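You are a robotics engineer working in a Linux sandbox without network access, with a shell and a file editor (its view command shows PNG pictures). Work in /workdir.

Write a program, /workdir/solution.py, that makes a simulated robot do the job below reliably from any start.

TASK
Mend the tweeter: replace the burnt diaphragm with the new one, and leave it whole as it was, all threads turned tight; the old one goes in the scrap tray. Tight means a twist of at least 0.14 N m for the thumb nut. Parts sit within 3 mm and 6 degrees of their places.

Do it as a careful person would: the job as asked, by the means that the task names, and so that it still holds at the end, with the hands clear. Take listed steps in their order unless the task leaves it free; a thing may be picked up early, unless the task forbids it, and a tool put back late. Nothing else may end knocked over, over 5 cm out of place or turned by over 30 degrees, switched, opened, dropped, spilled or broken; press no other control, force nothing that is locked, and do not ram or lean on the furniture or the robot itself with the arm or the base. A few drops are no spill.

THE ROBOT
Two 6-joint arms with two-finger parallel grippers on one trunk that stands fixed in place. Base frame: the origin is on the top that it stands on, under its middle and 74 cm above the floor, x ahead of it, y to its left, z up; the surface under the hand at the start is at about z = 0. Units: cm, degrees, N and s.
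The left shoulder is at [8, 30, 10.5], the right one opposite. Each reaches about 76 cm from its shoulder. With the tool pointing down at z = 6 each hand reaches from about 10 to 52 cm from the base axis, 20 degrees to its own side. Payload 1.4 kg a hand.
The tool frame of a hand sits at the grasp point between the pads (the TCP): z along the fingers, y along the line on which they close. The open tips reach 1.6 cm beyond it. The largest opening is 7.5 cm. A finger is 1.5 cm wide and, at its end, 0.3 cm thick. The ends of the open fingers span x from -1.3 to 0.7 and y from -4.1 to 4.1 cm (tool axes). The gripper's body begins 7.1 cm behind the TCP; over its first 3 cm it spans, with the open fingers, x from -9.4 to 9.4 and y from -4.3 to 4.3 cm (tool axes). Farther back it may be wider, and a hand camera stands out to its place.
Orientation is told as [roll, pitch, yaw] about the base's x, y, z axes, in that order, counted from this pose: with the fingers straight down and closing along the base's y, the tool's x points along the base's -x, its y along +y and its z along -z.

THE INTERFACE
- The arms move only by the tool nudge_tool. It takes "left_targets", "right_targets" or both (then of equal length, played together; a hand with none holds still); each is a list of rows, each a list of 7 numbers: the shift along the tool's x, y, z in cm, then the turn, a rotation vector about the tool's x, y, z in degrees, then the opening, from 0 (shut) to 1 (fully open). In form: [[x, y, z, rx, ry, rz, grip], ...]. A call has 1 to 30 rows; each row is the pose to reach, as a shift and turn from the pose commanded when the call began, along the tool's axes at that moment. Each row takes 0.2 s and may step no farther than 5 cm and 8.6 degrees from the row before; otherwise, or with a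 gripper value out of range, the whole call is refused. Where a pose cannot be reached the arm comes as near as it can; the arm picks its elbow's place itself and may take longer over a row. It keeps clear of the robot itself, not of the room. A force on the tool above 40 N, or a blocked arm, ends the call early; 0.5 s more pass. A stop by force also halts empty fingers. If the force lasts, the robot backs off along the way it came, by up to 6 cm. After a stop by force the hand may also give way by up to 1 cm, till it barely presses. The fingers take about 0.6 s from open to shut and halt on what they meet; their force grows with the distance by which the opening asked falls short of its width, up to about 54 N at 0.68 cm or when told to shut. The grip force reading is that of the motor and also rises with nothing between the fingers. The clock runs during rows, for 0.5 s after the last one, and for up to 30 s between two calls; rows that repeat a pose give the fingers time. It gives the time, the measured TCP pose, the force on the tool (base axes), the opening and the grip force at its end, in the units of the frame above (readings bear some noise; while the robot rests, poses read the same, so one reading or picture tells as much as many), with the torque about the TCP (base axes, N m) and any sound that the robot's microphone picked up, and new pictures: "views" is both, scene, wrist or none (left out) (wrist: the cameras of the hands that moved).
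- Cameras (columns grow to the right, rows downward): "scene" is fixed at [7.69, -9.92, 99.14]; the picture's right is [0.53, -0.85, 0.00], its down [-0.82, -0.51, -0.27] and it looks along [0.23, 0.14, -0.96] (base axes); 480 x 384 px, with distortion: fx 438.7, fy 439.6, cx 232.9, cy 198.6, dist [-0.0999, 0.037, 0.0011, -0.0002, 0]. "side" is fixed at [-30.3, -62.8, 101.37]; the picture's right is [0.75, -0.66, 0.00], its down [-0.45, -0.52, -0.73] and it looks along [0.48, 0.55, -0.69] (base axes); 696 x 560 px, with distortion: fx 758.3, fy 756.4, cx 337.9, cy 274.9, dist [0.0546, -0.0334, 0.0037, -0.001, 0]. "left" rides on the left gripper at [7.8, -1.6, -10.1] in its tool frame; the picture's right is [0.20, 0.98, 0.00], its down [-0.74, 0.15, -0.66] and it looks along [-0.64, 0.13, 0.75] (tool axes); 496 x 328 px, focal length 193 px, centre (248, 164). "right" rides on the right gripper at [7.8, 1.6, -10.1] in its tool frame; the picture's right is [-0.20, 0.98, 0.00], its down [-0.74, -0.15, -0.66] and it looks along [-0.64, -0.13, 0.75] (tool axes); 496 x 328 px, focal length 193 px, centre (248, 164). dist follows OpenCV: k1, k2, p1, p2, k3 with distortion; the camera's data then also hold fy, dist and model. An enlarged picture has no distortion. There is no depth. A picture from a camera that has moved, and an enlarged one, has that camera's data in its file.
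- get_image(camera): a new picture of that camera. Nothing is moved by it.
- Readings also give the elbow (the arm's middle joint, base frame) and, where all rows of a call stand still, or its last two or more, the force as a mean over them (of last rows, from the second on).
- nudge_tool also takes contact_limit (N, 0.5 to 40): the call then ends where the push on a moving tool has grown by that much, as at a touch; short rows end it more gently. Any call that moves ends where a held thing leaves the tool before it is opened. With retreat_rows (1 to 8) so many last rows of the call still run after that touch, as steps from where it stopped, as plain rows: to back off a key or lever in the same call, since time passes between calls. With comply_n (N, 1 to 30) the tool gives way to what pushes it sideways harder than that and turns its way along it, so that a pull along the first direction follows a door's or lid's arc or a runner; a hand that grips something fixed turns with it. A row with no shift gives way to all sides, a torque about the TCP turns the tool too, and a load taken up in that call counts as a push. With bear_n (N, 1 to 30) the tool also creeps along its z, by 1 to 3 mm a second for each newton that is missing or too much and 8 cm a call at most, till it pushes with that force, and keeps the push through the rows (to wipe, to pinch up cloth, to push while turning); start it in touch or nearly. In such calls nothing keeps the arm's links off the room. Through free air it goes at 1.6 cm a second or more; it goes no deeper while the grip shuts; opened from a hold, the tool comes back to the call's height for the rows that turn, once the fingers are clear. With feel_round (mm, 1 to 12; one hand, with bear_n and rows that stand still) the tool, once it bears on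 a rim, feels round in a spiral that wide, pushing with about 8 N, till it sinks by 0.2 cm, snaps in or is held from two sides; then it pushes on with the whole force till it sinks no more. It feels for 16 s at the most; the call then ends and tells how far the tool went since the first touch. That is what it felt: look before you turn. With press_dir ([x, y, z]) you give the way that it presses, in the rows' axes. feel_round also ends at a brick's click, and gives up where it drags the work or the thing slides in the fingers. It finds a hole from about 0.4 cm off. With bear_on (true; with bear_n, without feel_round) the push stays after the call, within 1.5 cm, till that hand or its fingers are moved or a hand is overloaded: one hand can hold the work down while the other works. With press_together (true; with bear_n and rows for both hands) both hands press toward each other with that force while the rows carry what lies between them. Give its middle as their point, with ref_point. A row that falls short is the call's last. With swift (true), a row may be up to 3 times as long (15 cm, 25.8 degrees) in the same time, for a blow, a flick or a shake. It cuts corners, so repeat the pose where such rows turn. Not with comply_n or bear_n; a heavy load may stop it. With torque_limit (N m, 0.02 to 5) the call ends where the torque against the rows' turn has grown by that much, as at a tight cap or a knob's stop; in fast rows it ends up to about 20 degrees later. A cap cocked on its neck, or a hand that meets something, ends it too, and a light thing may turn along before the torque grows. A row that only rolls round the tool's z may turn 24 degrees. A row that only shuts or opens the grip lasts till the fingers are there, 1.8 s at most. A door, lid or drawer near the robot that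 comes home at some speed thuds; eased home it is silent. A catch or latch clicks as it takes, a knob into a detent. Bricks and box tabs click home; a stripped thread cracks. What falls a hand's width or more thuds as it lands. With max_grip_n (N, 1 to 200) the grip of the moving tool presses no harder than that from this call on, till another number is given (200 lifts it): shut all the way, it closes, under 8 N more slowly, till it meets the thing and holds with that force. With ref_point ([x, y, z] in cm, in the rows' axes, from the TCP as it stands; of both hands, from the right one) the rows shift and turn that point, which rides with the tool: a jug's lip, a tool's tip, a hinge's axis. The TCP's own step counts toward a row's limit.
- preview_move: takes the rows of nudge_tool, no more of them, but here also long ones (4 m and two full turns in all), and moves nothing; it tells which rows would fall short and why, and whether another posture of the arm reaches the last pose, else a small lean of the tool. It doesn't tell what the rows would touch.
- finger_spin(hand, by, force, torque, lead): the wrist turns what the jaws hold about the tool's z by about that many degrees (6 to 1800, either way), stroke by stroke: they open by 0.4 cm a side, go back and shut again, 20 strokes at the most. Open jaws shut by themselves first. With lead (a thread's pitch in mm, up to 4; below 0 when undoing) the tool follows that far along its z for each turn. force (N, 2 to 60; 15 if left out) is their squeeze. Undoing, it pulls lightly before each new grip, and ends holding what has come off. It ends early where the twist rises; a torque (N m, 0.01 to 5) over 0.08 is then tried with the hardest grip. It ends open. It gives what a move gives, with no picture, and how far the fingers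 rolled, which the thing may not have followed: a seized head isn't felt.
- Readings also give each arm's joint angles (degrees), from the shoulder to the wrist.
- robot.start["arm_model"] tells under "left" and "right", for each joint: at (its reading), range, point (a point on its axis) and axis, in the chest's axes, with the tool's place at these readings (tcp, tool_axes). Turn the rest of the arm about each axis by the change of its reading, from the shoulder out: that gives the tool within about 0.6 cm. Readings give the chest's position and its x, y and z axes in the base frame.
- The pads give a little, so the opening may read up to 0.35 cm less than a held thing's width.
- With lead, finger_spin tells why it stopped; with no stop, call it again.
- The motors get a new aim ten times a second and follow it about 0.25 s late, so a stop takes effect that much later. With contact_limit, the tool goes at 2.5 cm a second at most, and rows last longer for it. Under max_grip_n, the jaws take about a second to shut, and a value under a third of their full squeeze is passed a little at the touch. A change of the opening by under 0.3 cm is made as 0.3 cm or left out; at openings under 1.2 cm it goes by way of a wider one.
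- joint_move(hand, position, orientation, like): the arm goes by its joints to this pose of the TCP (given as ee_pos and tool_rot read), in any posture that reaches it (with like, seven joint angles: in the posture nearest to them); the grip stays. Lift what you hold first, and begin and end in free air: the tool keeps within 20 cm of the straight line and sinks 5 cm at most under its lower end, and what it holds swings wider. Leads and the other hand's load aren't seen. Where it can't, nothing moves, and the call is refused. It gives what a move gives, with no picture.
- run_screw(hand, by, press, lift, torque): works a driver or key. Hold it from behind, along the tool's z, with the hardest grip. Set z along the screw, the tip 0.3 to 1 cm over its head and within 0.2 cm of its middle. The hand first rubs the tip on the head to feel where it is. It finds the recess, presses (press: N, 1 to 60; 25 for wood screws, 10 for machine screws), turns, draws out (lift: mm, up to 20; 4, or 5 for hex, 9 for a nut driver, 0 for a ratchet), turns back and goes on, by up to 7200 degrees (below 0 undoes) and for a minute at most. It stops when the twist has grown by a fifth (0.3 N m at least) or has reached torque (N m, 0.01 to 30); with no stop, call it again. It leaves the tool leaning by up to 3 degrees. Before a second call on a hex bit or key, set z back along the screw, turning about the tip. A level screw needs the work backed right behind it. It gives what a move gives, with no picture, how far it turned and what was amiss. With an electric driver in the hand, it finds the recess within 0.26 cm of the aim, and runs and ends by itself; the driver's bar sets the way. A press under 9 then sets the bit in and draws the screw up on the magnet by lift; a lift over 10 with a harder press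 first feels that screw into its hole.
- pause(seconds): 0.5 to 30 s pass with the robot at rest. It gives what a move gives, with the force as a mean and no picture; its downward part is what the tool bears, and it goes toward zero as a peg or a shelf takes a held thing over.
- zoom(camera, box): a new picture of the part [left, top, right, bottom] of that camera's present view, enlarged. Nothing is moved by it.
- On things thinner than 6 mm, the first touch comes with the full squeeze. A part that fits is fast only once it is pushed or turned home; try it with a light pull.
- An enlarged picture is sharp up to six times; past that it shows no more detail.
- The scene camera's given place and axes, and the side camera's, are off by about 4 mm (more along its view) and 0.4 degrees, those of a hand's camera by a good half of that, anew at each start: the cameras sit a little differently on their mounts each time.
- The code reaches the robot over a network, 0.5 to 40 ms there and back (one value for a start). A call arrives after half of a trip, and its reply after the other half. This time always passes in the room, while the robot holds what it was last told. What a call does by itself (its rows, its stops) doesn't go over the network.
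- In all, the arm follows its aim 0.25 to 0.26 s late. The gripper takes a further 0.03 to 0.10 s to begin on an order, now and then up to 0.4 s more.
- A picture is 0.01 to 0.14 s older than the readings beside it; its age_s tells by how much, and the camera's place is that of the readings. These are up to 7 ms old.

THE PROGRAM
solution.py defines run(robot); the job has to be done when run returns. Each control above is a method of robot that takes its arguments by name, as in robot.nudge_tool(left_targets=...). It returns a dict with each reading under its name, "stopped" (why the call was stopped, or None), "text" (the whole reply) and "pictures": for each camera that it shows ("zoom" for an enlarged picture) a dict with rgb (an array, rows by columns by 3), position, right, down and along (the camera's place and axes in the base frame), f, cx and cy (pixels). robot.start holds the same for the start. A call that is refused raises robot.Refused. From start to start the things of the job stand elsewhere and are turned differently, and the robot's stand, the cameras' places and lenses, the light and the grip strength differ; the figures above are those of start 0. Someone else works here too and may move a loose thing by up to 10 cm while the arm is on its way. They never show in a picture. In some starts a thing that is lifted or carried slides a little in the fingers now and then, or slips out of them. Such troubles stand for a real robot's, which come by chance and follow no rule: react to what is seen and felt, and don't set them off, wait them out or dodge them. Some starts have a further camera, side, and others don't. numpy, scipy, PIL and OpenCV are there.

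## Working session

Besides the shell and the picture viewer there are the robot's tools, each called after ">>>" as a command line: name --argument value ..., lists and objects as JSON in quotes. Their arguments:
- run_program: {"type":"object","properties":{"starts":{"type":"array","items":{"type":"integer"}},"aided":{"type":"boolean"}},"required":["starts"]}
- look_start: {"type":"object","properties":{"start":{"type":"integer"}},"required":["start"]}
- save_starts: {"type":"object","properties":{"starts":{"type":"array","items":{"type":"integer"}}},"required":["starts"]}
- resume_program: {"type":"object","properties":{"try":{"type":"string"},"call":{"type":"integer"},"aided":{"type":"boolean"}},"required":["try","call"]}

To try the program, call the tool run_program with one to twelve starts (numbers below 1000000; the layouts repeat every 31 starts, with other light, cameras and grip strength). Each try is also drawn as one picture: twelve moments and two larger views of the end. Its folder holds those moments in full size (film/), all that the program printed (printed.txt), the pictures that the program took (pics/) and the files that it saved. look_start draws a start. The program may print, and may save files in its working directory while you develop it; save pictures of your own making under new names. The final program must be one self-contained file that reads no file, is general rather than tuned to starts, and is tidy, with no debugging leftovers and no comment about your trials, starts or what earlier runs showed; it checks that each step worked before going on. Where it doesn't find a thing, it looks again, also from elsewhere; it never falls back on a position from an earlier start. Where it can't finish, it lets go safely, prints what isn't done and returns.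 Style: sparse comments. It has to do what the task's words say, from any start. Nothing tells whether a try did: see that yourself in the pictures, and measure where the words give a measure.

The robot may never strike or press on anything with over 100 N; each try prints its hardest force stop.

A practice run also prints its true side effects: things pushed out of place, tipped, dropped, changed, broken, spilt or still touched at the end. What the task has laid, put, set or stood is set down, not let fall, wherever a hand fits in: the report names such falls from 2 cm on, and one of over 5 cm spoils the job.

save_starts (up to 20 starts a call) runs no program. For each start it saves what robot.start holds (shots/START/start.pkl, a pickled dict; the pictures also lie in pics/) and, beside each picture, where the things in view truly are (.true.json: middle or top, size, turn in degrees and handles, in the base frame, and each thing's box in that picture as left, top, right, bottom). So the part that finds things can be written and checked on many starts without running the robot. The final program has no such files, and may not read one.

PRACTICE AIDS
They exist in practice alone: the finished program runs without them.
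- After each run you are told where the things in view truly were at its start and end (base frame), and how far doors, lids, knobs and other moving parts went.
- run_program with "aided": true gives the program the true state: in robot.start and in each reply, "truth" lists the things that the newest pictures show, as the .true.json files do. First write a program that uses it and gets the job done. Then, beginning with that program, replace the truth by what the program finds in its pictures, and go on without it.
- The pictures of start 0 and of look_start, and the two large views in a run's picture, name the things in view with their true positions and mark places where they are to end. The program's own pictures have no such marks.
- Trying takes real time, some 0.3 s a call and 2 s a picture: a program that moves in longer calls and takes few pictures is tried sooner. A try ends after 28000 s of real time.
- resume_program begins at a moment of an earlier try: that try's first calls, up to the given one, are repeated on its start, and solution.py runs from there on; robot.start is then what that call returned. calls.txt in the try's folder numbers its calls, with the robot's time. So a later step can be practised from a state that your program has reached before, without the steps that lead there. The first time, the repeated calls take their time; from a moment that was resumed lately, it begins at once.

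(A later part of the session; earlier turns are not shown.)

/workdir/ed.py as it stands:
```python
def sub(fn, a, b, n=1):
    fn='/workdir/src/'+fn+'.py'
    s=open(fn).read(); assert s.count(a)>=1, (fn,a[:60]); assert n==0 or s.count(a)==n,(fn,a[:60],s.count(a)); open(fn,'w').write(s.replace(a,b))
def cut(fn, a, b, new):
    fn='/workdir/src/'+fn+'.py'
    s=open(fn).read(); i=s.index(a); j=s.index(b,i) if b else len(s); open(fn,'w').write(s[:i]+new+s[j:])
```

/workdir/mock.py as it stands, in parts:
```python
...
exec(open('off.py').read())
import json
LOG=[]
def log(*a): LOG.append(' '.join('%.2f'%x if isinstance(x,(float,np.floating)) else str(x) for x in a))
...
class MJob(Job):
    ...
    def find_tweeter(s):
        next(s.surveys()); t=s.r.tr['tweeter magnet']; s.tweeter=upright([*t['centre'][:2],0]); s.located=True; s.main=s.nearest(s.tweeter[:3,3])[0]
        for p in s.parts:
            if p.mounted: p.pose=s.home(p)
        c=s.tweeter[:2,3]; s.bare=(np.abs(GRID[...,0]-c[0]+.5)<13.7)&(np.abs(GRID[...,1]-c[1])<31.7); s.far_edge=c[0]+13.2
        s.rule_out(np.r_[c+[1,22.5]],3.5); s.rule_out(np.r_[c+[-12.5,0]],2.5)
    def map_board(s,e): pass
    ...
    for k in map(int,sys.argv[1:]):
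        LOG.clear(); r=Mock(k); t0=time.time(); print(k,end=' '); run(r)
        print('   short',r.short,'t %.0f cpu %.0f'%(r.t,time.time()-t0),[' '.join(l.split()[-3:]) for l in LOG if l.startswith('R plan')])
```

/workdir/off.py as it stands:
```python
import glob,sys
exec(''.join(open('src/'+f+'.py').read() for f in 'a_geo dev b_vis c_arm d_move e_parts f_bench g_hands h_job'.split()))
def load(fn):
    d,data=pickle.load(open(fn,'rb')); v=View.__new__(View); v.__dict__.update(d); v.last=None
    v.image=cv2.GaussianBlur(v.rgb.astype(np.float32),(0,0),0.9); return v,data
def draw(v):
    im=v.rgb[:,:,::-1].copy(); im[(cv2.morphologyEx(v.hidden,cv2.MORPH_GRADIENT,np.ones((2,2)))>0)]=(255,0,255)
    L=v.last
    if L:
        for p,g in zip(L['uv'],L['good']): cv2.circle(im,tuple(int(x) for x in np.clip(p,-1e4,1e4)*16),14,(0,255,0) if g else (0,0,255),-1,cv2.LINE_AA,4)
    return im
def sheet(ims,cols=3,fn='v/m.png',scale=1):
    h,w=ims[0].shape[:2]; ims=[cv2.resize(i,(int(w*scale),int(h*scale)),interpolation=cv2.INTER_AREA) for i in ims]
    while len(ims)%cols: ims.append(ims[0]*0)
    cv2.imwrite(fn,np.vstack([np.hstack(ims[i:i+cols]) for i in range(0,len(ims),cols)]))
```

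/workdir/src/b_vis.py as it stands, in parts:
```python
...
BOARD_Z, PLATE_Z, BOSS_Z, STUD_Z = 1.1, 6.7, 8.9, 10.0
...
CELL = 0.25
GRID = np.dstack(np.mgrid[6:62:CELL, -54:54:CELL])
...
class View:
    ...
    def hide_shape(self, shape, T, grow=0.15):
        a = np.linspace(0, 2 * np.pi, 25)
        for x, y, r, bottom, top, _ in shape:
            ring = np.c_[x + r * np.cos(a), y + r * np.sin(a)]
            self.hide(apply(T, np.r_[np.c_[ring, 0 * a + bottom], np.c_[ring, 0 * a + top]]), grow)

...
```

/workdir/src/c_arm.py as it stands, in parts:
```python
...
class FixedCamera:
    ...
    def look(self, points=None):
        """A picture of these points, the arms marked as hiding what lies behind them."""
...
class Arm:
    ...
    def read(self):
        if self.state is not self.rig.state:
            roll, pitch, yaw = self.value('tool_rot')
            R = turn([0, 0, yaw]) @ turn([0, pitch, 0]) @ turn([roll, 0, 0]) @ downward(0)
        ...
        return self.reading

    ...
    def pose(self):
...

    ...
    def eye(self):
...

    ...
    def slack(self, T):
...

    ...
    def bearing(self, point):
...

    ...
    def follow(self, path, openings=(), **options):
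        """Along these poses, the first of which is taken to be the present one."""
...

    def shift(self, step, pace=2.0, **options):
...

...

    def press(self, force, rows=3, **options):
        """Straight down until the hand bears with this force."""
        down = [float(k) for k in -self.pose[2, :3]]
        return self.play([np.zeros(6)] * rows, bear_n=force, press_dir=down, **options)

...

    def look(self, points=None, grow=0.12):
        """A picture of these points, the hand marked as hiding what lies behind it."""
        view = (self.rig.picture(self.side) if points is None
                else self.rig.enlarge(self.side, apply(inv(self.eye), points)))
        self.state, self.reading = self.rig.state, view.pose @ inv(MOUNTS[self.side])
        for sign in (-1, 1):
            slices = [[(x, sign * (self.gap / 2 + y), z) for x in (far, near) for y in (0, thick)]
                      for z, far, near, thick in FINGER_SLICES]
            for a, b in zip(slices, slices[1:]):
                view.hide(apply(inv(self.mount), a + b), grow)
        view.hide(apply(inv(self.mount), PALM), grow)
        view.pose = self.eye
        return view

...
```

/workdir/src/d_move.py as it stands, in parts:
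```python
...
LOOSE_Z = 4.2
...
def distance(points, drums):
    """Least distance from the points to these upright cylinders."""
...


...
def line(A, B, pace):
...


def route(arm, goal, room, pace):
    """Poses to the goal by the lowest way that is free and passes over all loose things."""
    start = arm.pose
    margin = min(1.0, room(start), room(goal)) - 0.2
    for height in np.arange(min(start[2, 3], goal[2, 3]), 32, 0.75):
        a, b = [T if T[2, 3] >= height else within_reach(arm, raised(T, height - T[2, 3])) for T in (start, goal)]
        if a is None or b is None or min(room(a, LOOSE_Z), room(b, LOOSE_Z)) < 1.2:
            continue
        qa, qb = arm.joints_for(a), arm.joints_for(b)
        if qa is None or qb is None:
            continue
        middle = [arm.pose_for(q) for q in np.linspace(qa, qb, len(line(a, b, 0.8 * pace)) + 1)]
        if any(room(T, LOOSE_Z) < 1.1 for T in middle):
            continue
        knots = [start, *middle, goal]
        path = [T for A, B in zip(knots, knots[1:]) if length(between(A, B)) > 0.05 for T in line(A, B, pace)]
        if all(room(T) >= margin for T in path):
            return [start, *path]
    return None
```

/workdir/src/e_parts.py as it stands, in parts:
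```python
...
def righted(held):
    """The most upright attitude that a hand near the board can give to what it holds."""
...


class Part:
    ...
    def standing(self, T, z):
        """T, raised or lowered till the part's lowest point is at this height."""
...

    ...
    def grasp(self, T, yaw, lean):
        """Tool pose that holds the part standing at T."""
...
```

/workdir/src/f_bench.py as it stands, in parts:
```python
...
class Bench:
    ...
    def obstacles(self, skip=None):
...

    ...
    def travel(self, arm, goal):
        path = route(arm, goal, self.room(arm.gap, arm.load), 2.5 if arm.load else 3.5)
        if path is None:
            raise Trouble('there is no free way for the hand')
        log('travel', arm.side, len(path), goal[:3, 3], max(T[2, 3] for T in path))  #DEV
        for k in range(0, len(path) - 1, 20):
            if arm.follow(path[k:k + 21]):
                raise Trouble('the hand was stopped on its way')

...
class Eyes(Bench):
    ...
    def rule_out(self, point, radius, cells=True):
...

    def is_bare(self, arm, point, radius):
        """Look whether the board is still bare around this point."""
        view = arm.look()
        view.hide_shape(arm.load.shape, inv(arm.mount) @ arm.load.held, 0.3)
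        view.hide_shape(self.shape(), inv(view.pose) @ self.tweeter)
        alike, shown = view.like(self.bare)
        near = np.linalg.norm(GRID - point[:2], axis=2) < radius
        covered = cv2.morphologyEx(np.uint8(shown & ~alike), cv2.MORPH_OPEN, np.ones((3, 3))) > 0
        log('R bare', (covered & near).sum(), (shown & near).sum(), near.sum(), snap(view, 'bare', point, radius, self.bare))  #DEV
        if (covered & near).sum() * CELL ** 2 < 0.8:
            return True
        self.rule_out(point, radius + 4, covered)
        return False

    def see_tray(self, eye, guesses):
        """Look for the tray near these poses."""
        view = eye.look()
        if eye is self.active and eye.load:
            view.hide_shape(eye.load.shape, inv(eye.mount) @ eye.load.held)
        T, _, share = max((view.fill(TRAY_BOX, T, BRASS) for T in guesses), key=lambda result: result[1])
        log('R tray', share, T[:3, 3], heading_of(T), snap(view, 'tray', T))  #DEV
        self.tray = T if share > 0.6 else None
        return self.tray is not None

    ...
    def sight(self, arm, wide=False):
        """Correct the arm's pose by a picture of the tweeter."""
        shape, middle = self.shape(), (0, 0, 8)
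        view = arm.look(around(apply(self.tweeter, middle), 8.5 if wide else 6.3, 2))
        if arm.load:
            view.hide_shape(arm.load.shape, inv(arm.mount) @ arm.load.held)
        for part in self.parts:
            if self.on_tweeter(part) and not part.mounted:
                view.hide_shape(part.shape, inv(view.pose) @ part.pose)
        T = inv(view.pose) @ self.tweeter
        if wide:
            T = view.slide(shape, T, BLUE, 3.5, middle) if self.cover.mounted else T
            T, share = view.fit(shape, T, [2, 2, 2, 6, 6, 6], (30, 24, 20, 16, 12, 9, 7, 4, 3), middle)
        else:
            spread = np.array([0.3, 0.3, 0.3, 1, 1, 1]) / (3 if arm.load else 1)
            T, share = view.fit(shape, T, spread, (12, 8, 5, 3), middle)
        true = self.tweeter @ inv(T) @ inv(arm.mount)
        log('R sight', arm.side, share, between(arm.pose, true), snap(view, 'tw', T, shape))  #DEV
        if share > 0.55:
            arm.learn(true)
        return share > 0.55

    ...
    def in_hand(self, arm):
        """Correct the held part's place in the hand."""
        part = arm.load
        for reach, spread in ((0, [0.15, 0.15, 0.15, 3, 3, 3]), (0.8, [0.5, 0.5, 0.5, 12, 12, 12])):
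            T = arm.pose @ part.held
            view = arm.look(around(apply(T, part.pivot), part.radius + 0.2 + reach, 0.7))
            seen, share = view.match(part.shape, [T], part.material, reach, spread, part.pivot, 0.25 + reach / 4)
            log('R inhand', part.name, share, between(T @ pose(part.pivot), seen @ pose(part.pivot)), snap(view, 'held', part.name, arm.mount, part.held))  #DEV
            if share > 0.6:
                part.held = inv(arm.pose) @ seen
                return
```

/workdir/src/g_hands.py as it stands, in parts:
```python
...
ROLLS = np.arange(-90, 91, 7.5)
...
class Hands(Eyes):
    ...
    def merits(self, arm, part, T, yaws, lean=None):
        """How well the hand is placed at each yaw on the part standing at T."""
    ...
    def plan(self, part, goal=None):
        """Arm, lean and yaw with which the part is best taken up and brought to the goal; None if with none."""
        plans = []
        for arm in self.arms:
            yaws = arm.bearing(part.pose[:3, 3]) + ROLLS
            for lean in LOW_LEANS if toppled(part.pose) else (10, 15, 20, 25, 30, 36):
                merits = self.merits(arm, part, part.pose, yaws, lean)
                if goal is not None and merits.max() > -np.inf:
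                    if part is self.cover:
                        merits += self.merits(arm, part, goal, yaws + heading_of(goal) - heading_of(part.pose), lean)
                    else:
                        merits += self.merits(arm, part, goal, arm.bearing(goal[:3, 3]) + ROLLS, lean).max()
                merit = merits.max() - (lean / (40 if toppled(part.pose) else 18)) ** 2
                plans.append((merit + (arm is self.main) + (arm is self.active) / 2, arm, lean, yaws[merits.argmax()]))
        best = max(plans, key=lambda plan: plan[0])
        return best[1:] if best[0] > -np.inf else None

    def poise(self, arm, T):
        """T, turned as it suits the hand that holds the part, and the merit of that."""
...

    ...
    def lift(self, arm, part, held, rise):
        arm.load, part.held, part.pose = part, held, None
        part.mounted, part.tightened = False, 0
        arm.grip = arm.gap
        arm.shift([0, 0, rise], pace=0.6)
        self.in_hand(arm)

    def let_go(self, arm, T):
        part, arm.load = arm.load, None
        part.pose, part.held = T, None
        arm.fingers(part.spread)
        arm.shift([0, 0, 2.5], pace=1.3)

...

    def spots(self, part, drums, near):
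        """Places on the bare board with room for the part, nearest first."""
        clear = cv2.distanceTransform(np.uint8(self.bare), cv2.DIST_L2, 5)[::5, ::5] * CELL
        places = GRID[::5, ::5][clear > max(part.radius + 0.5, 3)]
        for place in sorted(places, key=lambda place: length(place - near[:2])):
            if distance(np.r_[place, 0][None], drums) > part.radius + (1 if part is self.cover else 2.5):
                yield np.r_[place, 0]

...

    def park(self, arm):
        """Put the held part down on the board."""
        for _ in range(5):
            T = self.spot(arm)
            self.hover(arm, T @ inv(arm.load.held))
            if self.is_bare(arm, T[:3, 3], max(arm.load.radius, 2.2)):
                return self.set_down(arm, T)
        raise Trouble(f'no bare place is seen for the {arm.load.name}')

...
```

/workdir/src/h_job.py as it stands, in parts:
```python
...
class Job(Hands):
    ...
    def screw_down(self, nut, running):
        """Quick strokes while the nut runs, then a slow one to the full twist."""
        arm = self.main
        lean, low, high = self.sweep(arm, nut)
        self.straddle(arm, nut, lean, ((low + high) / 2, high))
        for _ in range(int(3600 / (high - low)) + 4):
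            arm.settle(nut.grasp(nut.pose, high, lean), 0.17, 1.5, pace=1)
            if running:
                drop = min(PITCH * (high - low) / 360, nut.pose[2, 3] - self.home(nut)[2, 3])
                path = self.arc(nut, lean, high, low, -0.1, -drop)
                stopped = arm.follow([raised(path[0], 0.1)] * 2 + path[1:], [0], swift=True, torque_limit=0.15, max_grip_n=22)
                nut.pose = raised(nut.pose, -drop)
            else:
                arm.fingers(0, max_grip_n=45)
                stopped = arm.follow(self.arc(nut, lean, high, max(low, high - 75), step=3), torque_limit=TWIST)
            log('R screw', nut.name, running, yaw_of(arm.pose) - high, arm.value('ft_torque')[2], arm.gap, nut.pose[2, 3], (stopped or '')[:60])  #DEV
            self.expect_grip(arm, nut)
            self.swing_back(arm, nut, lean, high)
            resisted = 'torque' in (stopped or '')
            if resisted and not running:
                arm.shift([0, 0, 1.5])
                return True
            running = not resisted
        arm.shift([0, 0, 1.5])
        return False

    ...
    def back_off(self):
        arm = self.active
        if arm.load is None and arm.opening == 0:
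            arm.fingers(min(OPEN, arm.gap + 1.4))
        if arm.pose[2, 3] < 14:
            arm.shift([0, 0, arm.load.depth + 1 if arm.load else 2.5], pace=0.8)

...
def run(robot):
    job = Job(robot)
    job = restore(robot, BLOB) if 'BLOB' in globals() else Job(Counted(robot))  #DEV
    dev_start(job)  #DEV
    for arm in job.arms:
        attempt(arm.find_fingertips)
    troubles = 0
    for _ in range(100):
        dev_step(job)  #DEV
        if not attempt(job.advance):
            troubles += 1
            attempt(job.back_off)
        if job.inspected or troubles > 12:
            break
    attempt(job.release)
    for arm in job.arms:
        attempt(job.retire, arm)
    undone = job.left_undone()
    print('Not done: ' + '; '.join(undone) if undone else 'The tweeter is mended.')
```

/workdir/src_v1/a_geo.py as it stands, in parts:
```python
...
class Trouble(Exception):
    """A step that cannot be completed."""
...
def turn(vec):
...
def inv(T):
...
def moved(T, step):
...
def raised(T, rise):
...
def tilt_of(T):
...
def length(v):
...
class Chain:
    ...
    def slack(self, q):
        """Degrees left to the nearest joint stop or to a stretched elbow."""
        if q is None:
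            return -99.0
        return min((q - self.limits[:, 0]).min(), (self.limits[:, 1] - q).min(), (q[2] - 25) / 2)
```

```bash
cd /workdir && python3 - <<'E'
from ed import *
sub('a_geo',"(q[2] - 25) / 2","(q[2] - 33) / 2")
sub('c_arm','''    def press(self''','''    def rise(self, height, pace):
        """Straight up, as far as the arm reaches."""
        while height > 0.3 and self.slack(raised(self.pose, height)) < 0:
            height -= 0.3
        self.shift([0, 0, height], pace)

    def press(self''')
sub('c_arm','''    def look(self, points=None, grow=0.12):
        """A picture of these points, the hand marked as hiding what lies behind it."""''','''    def look(self, points=None, at_load=False):
        """A picture of these points, the hand and its load marked as hiding what lies behind them."""''')
sub('c_arm',"a + b), grow)","a + b), 0.12)")
sub('c_arm','''PALM), grow)
''','''PALM), 0.12)
        if self.load and not at_load:
            view.hide_shape(self.load.shape, inv(self.mount) @ self.load.held, 0.2)
''')
sub('f_bench','''        view.hide_shape(arm.load.shape, inv(arm.mount) @ arm.load.held, 0.3)
''','')
sub('f_bench','''        if eye is self.active and eye.load:
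            view.hide_shape(eye.load.shape, inv(eye.mount) @ eye.load.held)
''','')
sub('f_bench','''        if arm.load:
            view.hide_shape(arm.load.shape, inv(arm.mount) @ arm.load.held)
''','')
sub('f_bench',"part.radius + 0.2 + reach, 0.7))","part.radius + 0.2 + reach, 0.7), at_load=True)")
sub('f_bench',"np.uint8(shown & ~alike), cv2","np.uint8(self.bare & shown & ~alike), cv2")
sub('f_bench','''        for k in range(0, len(path) - 1, 20):
            if arm.follow(path[k:k + 21]):
''','''        path[-1:] = [*line(path[-2], goal, 1.2), goal, goal]
        for k in range(0, len(path) - 1, 28):
            if arm.follow(path[k:k + 29]):
''')
sub('g_hands',"arm.shift([0, 0, rise], pace=0.6)","arm.rise(rise, 0.6)")
sub('g_hands',"arm.shift([0, 0, 2.5], pace=1.3)","arm.rise(2.5, 1.3)")
sub('h_job',"arm.shift([0, 0, 1.5])","arm.rise(1.5, 1.5)",2)
sub('h_job',"arm.shift([0, 0, arm.load.depth + 1 if arm.load else 2.5], pace=0.8)","arm.rise(arm.load.depth + 1 if arm.load else 2.5, 0.8)")
sub('g_hands','''                    else:
                        merits += self.merits(arm, part, goal, arm.bearing(goal[:3, 3]) + ROLLS, lean).max()
''','''                    else:
                        ahead = arm.bearing(goal[:3, 3])
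                        beyond = moved(goal, turn([0, 0, ahead]) @ [1.2 * (part is self.old), 0, 0])
                        merits += self.merits(arm, part, goal, ahead + ROLLS, lean).max()
                        merits -= 3 * (arm.slack(part.grasp(beyond, ahead, lean)) < 2.5)
''')
cut('g_hands',"    def spots(","    def park(",'''    def spots(self, arm, part, drums, near):
        """Places on the bare board for the part: first those with room to spare, nearest first."""
        clear = cv2.distanceTransform(np.uint8(self.bare), cv2.DIST_L2, 5)[::5, ::5] * CELL
        wanted = max(part.radius + 0.5, 3)
        places, cramped = GRID[::5, ::5][clear > 0.72 * wanted], clear[clear > 0.72 * wanted] < wanted
        for k in np.argsort(np.linalg.norm(places - near[:2], axis=1) + 15 * cramped):
            place = np.r_[places[k], 0]
            if (distance(place[None], drums) > part.radius + (1 if part is self.cover else 2.5)
                    and length(places[k] - arm.chain.foot) < 55):
                yield place

    def cover_spot(self, near):
        """An obstacle that keeps room on the board for the cover."""
        arm, cover = self.main, self.cover
        for place in self.spots(arm, cover, self.obstacles(), near):
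            T = cover.standing(pose(place), BOARD_Z)
            if self.merits(arm, cover, T, arm.bearing(place) + ROLLS[::3], 10).max() > 5:
                return [[*place[:2], cover.radius + 0.5, 0, LOOSE_Z]]
        return []

    def spot(self, arm):
        """Where the held part is best put aside."""
        part, drums, middle = arm.load, self.obstacles(), self.tweeter[:3, 3]
        inward = turn([0, 0, arm.bearing(middle)]) @ [-1, 0, 0]
        if self.cover.mounted and not self.new.mounted:
            drums = np.vstack([drums, *self.cover_spot(middle + 8 * inward)])
        attitude = part.standing(righted(part.held), BOARD_Z)
        best = None, -np.inf
        for k, place in enumerate(self.spots(arm, part, drums, (arm.pose @ part.held)[:3, 3] + 2 * inward)):
            best = max(best, self.poise(arm, moved(attitude, place)), key=lambda option: option[1])
            if best[1] > 6 - k / 20:
                break
        if best[0] is None:
            raise Trouble(f'there is no room to put the {part.name} down')
        log('R spot', part.name, best[0][:3, 3] - self.tweeter[:3, 3], tilt_of(best[0]), best[1], k)  #DEV
        return best[0]

''')
s=open('mock.py').read()
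s=s.replace("s.rule_out(np.r_[c+[1,22.5]],3.5);","s.rule_out(np.r_[c+[1,22.5]],4); s.rule_out(np.r_[c+[2,20]],4); s.rule_out(np.array(s.r.tr['new diaphragm']['centre']),3.6); s.rule_out(c,7); s.rule_out(np.array(s.r.tr['scrap tray']['centre']),8);")
s=s.replace("[' '.join(l.split()[-3:]) for l in LOG if l.startswith('R plan')])","' '.join(l.split()[-3][0]+l.split()[-2] for l in LOG if l.startswith('R plan')),[re.search(r'\\[.*\\]',l).group(0) for l in LOG if l.startswith('R spot back')],[l.split()[-2:] for l in LOG if l.startswith('R sweep') and float(l.split()[-1])-float(l.split()[-2])<200][:1])").replace("import json","import json,re").replace("print(k,end=' '); run(r)","print(k,end=' '); _p=print; globals()['print']=lambda *a,**k:_p(*[str(x)[:50] for x in a],end='; '); run(r); globals()['print']=_p")
open('mock.py','w').write(s)
E
(OMP_NUM_THREADS=1 python3 mock.py $(seq 0 2 30) > v/a.txt 2>&1 &  OMP_NUM_THREADS=1 python3 mock.py $(seq 1 2 30) > v/b.txt 2>&1; wait); cat v/a.txt v/b.txt | sed 's/The tweeter is mended./ok/' | cut -c1-200 | sort -n
```

```text
                                                                                                                                                 ~~~^^^
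                                                                                                                                                 ~~~^^^
    Job0.repair(s)
    Job0.repair(s)
    LOG.clear(); r=Mock(k); t0=time.time(); print(k,end=' '); _p=print; globals()['print']=lambda *a,**k:_p(*[str(x)[:50] for x in a],end='; '); run(r); globals()['print']=_p
    LOG.clear(); r=Mock(k); t0=time.time(); print(k,end=' '); _p=print; globals()['print']=lambda *a,**k:_p(*[str(x)[:50] for x in a],end='; '); run(r); globals()['print']=_p
    ~~~~~~~~~~~^^^
    ~~~~~~~~~~~^^^
  File "/workdir/mock.py", line 61, in repair
  File "/workdir/mock.py", line 61, in repair
  File "/workdir/mock.py", line 65, in <module>
  File "/workdir/mock.py", line 65, in <module>
  File "<string>", line 1000, in travel
  File "<string>", line 1000, in travel
  File "<string>", line 1287, in hover
  File "<string>", line 1287, in hover
  File "<string>", line 1497, in straddle
  File "<string>", line 1497, in straddle
  File "<string>", line 1538, in screw_down
  File "<string>", line 1538, in screw_down
  File "<string>", line 1561, in tighten
  File "<string>", line 1561, in tighten
  File "<string>", line 1638, in advance
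  File "<string>", line 1638, in advance
  File "<string>", line 1660, in repair
  File "<string>", line 1660, in repair
  File "<string>", line 1688, in attempt
  File "<string>", line 1688, in attempt
  File "<string>", line 1705, in run
  File "<string>", line 1705, in run
0 Traceback (most recent call last):
IndexError: list index out of range
IndexError: list index out of range
1 Traceback (most recent call last):
```

```bash
cd /workdir && python3 - <<'E'
from ed import *
sub('f_bench',"        path[-1:] = [*line(path[-2], goal, 1.2), goal, goal]\n","")
sub('d_move',"            return [start, *path]\n","            path = [start, *path[:-1]]\n            return [*path, *line(path[-1], goal, 1.2), goal, goal]\n")
E
(OMP_NUM_THREADS=1 python3 mock.py $(seq 0 2 30) > v/a.txt 2>&1 &  OMP_NUM_THREADS=1 python3 mock.py $(seq 1 2 30) > v/b.txt 2>&1; wait); cat v/a.txt v/b.txt | sed 's/The tweeter is mended./ok/' | cut -c1-200 | sort -n | tail -32
```

```text
0 ok;    short 0 t 414 cpu 28 l10 r10 l10 l10 l10 l10 r10 ['[ -6.45 -11.5    1.2 ]'] [['-112.00', '70.00']]
1 ok;    short 0 t 396 cpu 27 l10 r10 l10 l10 l10 l10 l10 ['[ -6.45 -11.5    1.2 ]'] []
2 ok;    short 0 t 387 cpu 26 r10 r10 r15 r10 r10 r10 r10 ['[ -6.45 -11.5    1.2 ]'] [['-63.00', '112.00']]
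3 ok;    short 0 t 404 cpu 28 l10 r10 l10 l10 l10 l10 r10 ['[ -6.45 -11.5    1.2 ]'] []
4 ok;    short 0 t 384 cpu 22 r10 r10 r25 r10 r10 r10 r10 ['[ -6.45 -11.5    1.2 ]'] [['-91.00', '84.00']]
5 ok;    short 0 t 389 cpu 26 l10 r10 l10 l10 l10 l10 l10 ['[ -6.45 -11.5    1.2 ]'] []
6 ok;    short 0 t 375 cpu 23 l10 l20 l10 l10 l10 l10 l10 ['[-7.7 11.   1.2]'] []
7 ok;    short 0 t 385 cpu 26 l10 r10 l10 l10 l10 l10 l10 ['[-5.2  12.25  1.2 ]'] []
8 ok;    short 0 t 405 cpu 27 l10 r10 l10 l10 l10 l10 r10 ['[ -6.45 -11.5    1.2 ]'] []
9 ok;    short 0 t 404 cpu 28 l10 r10 l10 l10 l10 l10 r10 ['[ -6.45 -11.5    1.2 ]'] []
10 ok;    short 0 t 389 cpu 25 r10 r10 r10 r10 r10 r10 r10 ['[ -7.7  -25.25   1.2 ]'] [['-91.00', '84.00']]
11 ok;    short 0 t 391 cpu 23 r10 r10 r10 r10 r10 r10 r10 ['[ -6.45 -11.5    1.2 ]'] []
12 ok;    short 0 t 388 cpu 24 l10 r10 l25 l10 l15 l10 l10 ['[-7.7 11.   1.2]'] []
13 ok;    short 0 t 381 cpu 24 l10 l15 l10 l10 l15 l10 l10 ['[-7.7 11.   1.2]'] []
14 ok;    short 0 t 390 cpu 25 l10 r10 l10 l10 l10 l10 l10 ['[ -6.45 -11.5    1.2 ]'] []
15 ok;    short 0 t 373 cpu 22 l10 l30 l10 l10 l15 l10 l10 ['[-7.7  14.75  1.2 ]'] [['-91.00', '84.00']]
16 ok;    short 0 t 390 cpu 23 r10 r10 r30 r10 r10 r10 r10 ['[ -6.45 -11.5    1.2 ]'] []
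17 ok;    short 0 t 383 cpu 25 l10 r10 l10 l10 l15 l10 l10 ['[-7.7 11.   1.2]'] [['-112.00', '70.00']]
18 ok;    short 0 t 379 cpu 22 l10 l15 l10 l10 l15 l10 l10 ['[-7.7 11.   1.2]'] []
19 ok;    short 0 t 381 cpu 22 l10 l20 l10 l10 l10 l10 l10 ['[-7.7 11.   1.2]'] []
20 ok;    short 0 t 376 cpu 22 l10 l30 l10 l10 l15 l10 l10 ['[-7.7  14.75  1.2 ]'] [['-84.00', '84.00']]
21 ok;    short 0 t 387 cpu 24 l10 r10 l10 l10 l15 l10 l10 ['[-7.7 11.   1.2]'] []
22 ok;    short 0 t 392 cpu 24 l10 r10 l10 l10 l15 l10 l10 ['[-7.7 11.   1.2]'] []
23 ok;    short 0 t 371 cpu 22 l10 l30 l10 l10 l15 l10 l10 ['[-7.7 11.   1.2]'] [['-84.00', '84.00']]
24 ok;    short 0 t 372 cpu 20 l10 l30 l15 l10 l15 l10 l10 ['[-7.7 11.   1.2]'] [['-84.00', '84.00']]
25 ok;    short 0 t 380 cpu 21 l10 l30 l10 l10 l15 l10 l10 ['[-7.7 16.   1.2]'] [['-84.00', '84.00']]
26 ok;    short 0 t 383 cpu 21 l10 r10 l10 l10 l10 l10 l10 ['[-5.2  12.25  1.2 ]'] []
27 ok;    short 0 t 390 cpu 21 r10 r10 r25 r10 r10 r10 r10 ['[ -6.45 -11.5    1.2 ]'] []
28 ok;    short 0 t 386 cpu 22 r10 r10 r15 r10 r10 r10 r10 ['[ -6.45 -11.5    1.2 ]'] []
29 ok;    short 0 t 385 cpu 20 r10 r10 r25 r10 r10 r10 r10 ['[ -6.45 -11.5    1.2 ]'] [['-84.00', '84.00']]
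30 ok;    short 0 t 371 cpu 22 l10 l30 l10 l10 l15 l10 l10 ['[ -6.45 -11.5    1.2 ]'] [['-91.00', '77.00']]
```

```bash
cd /workdir && ls && wc -l src/*.py && cat mk.sh
```

```text
__pycache__
bare.png
blob.sh
ed.py
exp
log.txt
mk.sh
mock.py
mont.py
off.py
pics
runs
s001_board.jpg
s001_board.pkl
s002_survey.jpg
s002_survey.pkl
s003_tray.jpg
s003_tray.pkl
s004_survey.jpg
s004_survey.pkl
s005_board.jpg
s005_board.pkl
s006_survey.jpg
s006_survey.pkl
s007_survey.jpg
s007_survey.pkl
s008_board.jpg
s008_board.pkl
s009_survey.jpg
s009_survey.pkl
s010_survey.jpg
s010_survey.pkl
s011_board.jpg
s011_board.pkl
s012_survey.jpg
s012_survey.pkl
s013_tray.jpg
s013_tray.pkl
s014_survey.jpg
s014_survey.pkl
s015_board.jpg
s015_board.pkl
s016_survey.jpg
s016_survey.pkl
s017_tray.jpg
s017_tray.pkl
s018_survey.jpg
s018_survey.pkl
s019_board.jpg
s019_board.pkl
s020_survey.jpg
s020_survey.pkl
s021_tray.jpg
s021_tray.pkl
s022_survey.jpg
s022_survey.pkl
s023_board.jpg
s023_board.pkl
s024_survey.jpg
s024_survey.pkl
s025_tray.jpg
s025_tray.pkl
s026_survey.jpg
s026_survey.pkl
s027_board.jpg
s027_board.pkl
s028_survey.jpg
s028_survey.pkl
s029_tray.jpg
s029_tray.pkl
s030_survey.jpg
s030_survey.pkl
s031_board.jpg
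s031_board.pkl
s032_survey.jpg
s032_survey.pkl
s033_tray.jpg
s033_tray.pkl
s034_survey.jpg
s034_survey.pkl
s035_board.jpg
s035_board.pkl
s036_survey.jpg
s036_survey.pkl
s037_tray.jpg
s037_tray.pkl
s038_survey.jpg
s038_survey.pkl
s039_board.jpg
s039_board.pkl
s040_survey.jpg
s040_survey.pkl
s041_tray.jpg
s041_tray.pkl
s042_survey.jpg
s042_survey.pkl
s043_board.jpg
s043_board.pkl
s044_survey.jpg
s044_survey.pkl
s045_tray.jpg
s045_tray.pkl
s046_survey.jpg
s046_survey.pkl
s047_board.jpg
s047_board.pkl
s048_survey.jpg
s048_survey.pkl
s049_tray.jpg
s049_tray.pkl
s050_survey.jpg
s050_survey.pkl
s051_board.jpg
s051_board.pkl
s052_survey.jpg
s052_survey.pkl
s053_tray.jpg
s053_tray.pkl
s054_survey.jpg
s054_survey.pkl
s055_board.jpg
s055_board.pkl
s056_survey.jpg
s056_survey.pkl
s057_tray.jpg
s057_tray.pkl
s058_survey.jpg
s058_survey.pkl
s059_board.jpg
s059_board.pkl
s060_survey.jpg
s060_survey.pkl
s061_tray.jpg
s061_tray.pkl
s062_survey.jpg
s062_survey.pkl
s063_board.jpg
s063_board.pkl
s064_survey.jpg
s064_survey.pkl
s065_survey.jpg
s065_survey.pkl
s066_board.jpg
s066_board.pkl
s067_survey.jpg
s067_survey.pkl
s068_tray.jpg
s068_tray.pkl
s069_survey.jpg
s069_survey.pkl
s070_board.jpg
s070_board.pkl
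s071_survey.jpg
s071_survey.pkl
s072_tray.jpg
s072_tray.pkl
s073_survey.jpg
s073_survey.pkl
s074_board.jpg
s074_board.pkl
s075_survey.jpg
s075_survey.pkl
s076_tray.jpg
s076_tray.pkl
s077_survey.jpg
s077_survey.pkl
s078_board.jpg
s078_board.pkl
s079_survey.jpg
s079_survey.pkl
s080_tray.jpg
s080_tray.pkl
s081_survey.jpg
s081_survey.pkl
s082_board.jpg
s082_board.pkl
s083_survey.jpg
s083_survey.pkl
s084_tray.jpg
s084_tray.pkl
s085_survey.jpg
s085_survey.pkl
s086_board.jpg
s086_board.pkl
s087_survey.jpg
s087_survey.pkl
s088_tray.jpg
s088_tray.pkl
s089_survey.jpg
s089_survey.pkl
s090_board.jpg
s090_board.pkl
s091_survey.jpg
s091_survey.pkl
s092_tray.jpg
s092_tray.pkl
s093_survey.jpg
s093_survey.pkl
s094_board.jpg
s094_board.pkl
s095_survey.jpg
s095_survey.pkl
s096_tray.jpg
s096_tray.pkl
s097_survey.jpg
s097_survey.pkl
s098_board.jpg
s098_board.pkl
s099_survey.jpg
s099_survey.pkl
s100_tray.jpg
s100_tray.pkl
s101_survey.jpg
s101_survey.pkl
s102_board.jpg
s102_board.pkl
s103_survey.jpg
s103_survey.pkl
s104_tray.jpg
s104_tray.pkl
s105_survey.jpg
s105_survey.pkl
s106_board.jpg
s106_board.pkl
s107_survey.jpg
s107_survey.pkl
s108_survey.jpg
s108_survey.pkl
s109_board.jpg
s109_board.pkl
s110_survey.jpg
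s110_survey.pkl
s111_tray.jpg
s111_tray.pkl
s112_survey.jpg
s112_survey.pkl
s113_board.jpg
s113_board.pkl
s114_survey.jpg
s114_survey.pkl
s115_tray.jpg
s115_tray.pkl
s116_survey.jpg
s116_survey.pkl
s117_board.jpg
s117_board.pkl
s118_survey.jpg
s118_survey.pkl
s119_tray.jpg
s119_tray.pkl
s120_survey.jpg
s120_survey.pkl
s121_board.jpg
s121_board.pkl
s122_survey.jpg
s122_survey.pkl
s123_tray.jpg
s123_tray.pkl
s124_survey.jpg
s124_survey.pkl
s125_board.jpg
s125_board.pkl
s126_survey.jpg
s126_survey.pkl
s127_tray.jpg
s127_tray.pkl
s128_survey.jpg
s128_survey.pkl
s129_board.jpg
s129_board.pkl
s130_survey.jpg
s130_survey.pkl
s131_tray.jpg
s131_tray.pkl
s132_survey.jpg
s132_survey.pkl
s133_board.jpg
s133_board.pkl
s134_survey.jpg
s134_survey.pkl
s135_survey.jpg
s135_survey.pkl
s136_board.jpg
s136_board.pkl
s137_survey.jpg
s137_survey.pkl
s138_tray.jpg
s138_tray.pkl
s139_survey.jpg
s139_survey.pkl
s140_board.jpg
s140_board.pkl
s141_survey.jpg
s141_survey.pkl
s142_tray.jpg
s142_tray.pkl
s143_survey.jpg
s143_survey.pkl
s144_board.jpg
s144_board.pkl
s145_survey.jpg
s145_survey.pkl
s146_tray.jpg
s146_tray.pkl
s147_survey.jpg
s147_survey.pkl
s148_board.jpg
s148_board.pkl
s149_survey.jpg
s149_survey.pkl
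s150_survey.jpg
s150_survey.pkl
s151_board.jpg
s151_board.pkl
s152_survey.jpg
s152_survey.pkl
s153_survey.jpg
s153_survey.pkl
s154_board.jpg
s154_board.pkl
s155_survey.jpg
s155_survey.pkl
s156_survey.jpg
s156_survey.pkl
s157_board.jpg
s157_board.pkl
s158_survey.jpg
s158_survey.pkl
s159_tray.jpg
s159_tray.pkl
s160_survey.jpg
s160_survey.pkl
s161_board.jpg
s161_board.pkl
s162_survey.jpg
s162_survey.pkl
s163_tray.jpg
s163_tray.pkl
s164_survey.jpg
s164_survey.pkl
s165_board.jpg
s165_board.pkl
s166_survey.jpg
s166_survey.pkl
s167_tray.jpg
s167_tray.pkl
s168_survey.jpg
s168_survey.pkl
s169_board.jpg
s169_board.pkl
s170_survey.jpg
s170_survey.pkl
s171_tray.jpg
s171_tray.pkl
s172_survey.jpg
s172_survey.pkl
s173_board.jpg
s173_board.pkl
s174_survey.jpg
s174_survey.pkl
s175_tray.jpg
s175_tray.pkl
s176_survey.jpg
s176_survey.pkl
s177_board.jpg
s177_board.pkl
s178_survey.jpg
s178_survey.pkl
s179_survey.jpg
s179_survey.pkl
s180_board.jpg
s180_board.pkl
s181_survey.jpg
s181_survey.pkl
s182_tray.jpg
s182_tray.pkl
s183_survey.jpg
s183_survey.pkl
s184_board.jpg
s184_board.pkl
s185_survey.jpg
s185_survey.pkl
s186_tray.jpg
s186_tray.pkl
s187_survey.jpg
s187_survey.pkl
s188_board.jpg
s188_board.pkl
s189_survey.jpg
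s189_survey.pkl
s190_tray.jpg
s190_tray.pkl
s191_survey.jpg
s191_survey.pkl
s192_board.jpg
s192_board.pkl
s193_survey.jpg
s193_survey.pkl
s194_survey.jpg
s194_survey.pkl
s195_board.jpg
s195_board.pkl
s196_survey.jpg
s196_survey.pkl
s197_tray.jpg
s197_tray.pkl
s198_survey.jpg
s198_survey.pkl
s199_board.jpg
s199_board.pkl
s200_survey.jpg
s200_survey.pkl
s201_tray.jpg
s201_tray.pkl
s202_survey.jpg
s202_survey.pkl
s203_board.jpg
s203_board.pkl
s204_survey.jpg
s204_survey.pkl
s205_tray.jpg
s205_tray.pkl
s206_survey.jpg
s206_survey.pkl
s207_board.jpg
s207_board.pkl
s208_survey.jpg
s208_survey.pkl
s209_tray.jpg
s209_tray.pkl
s210_survey.jpg
s210_survey.pkl
s211_board.jpg
s211_board.pkl
s212_survey.jpg
s212_survey.pkl
s213_tray.jpg
s213_tray.pkl
s214_survey.jpg
s214_survey.pkl
s215_board.jpg
s215_board.pkl
s216_survey.jpg
s216_survey.pkl
s217_tray.jpg
s217_tray.pkl
s218_survey.jpg
s218_survey.pkl
s219_board.jpg
s219_board.pkl
s220_survey.jpg
s220_survey.pkl
s221_tray.jpg
s221_tray.pkl
s222_survey.jpg
s222_survey.pkl
s223_board.jpg
s223_board.pkl
s224_survey.jpg
s224_survey.pkl
s225_tray.jpg
s225_tray.pkl
s226_survey.jpg
s226_survey.pkl
s227_board.jpg
s227_board.pkl
s228_survey.jpg
s228_survey.pkl
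s229_tray.jpg
s229_tray.pkl
s230_survey.jpg
s230_survey.pkl
s231_board.jpg
s231_board.pkl
s232_survey.jpg
s232_survey.pkl
s233_survey.jpg
s233_survey.pkl
s234_board.jpg
s234_board.pkl
s235_survey.jpg
s235_survey.pkl
s236_tray.jpg
s236_tray.pkl
s237_survey.jpg
s237_survey.pkl
shots
show.py
solution.py
src
src_v0
src_v1
start0
summ.py
t.py
v
  133 src/a_geo.py
  307 src/b_vis.py
  258 src/c_arm.py
   86 src/d_move.py
   62 src/dev.py
   83 src/e_parts.py
  295 src/f_bench.py
  235 src/g_hands.py
  255 src/h_job.py
 1714 total
#!/bin/bash
cd /workdir; cat src/a_geo.py src/dev.py src/b_vis.py src/c_arm.py src/d_move.py src/e_parts.py src/f_bench.py src/g_hands.py src/h_job.py exp/guard.py "$@" > solution.py; python3 -m py_compile solution.py
```

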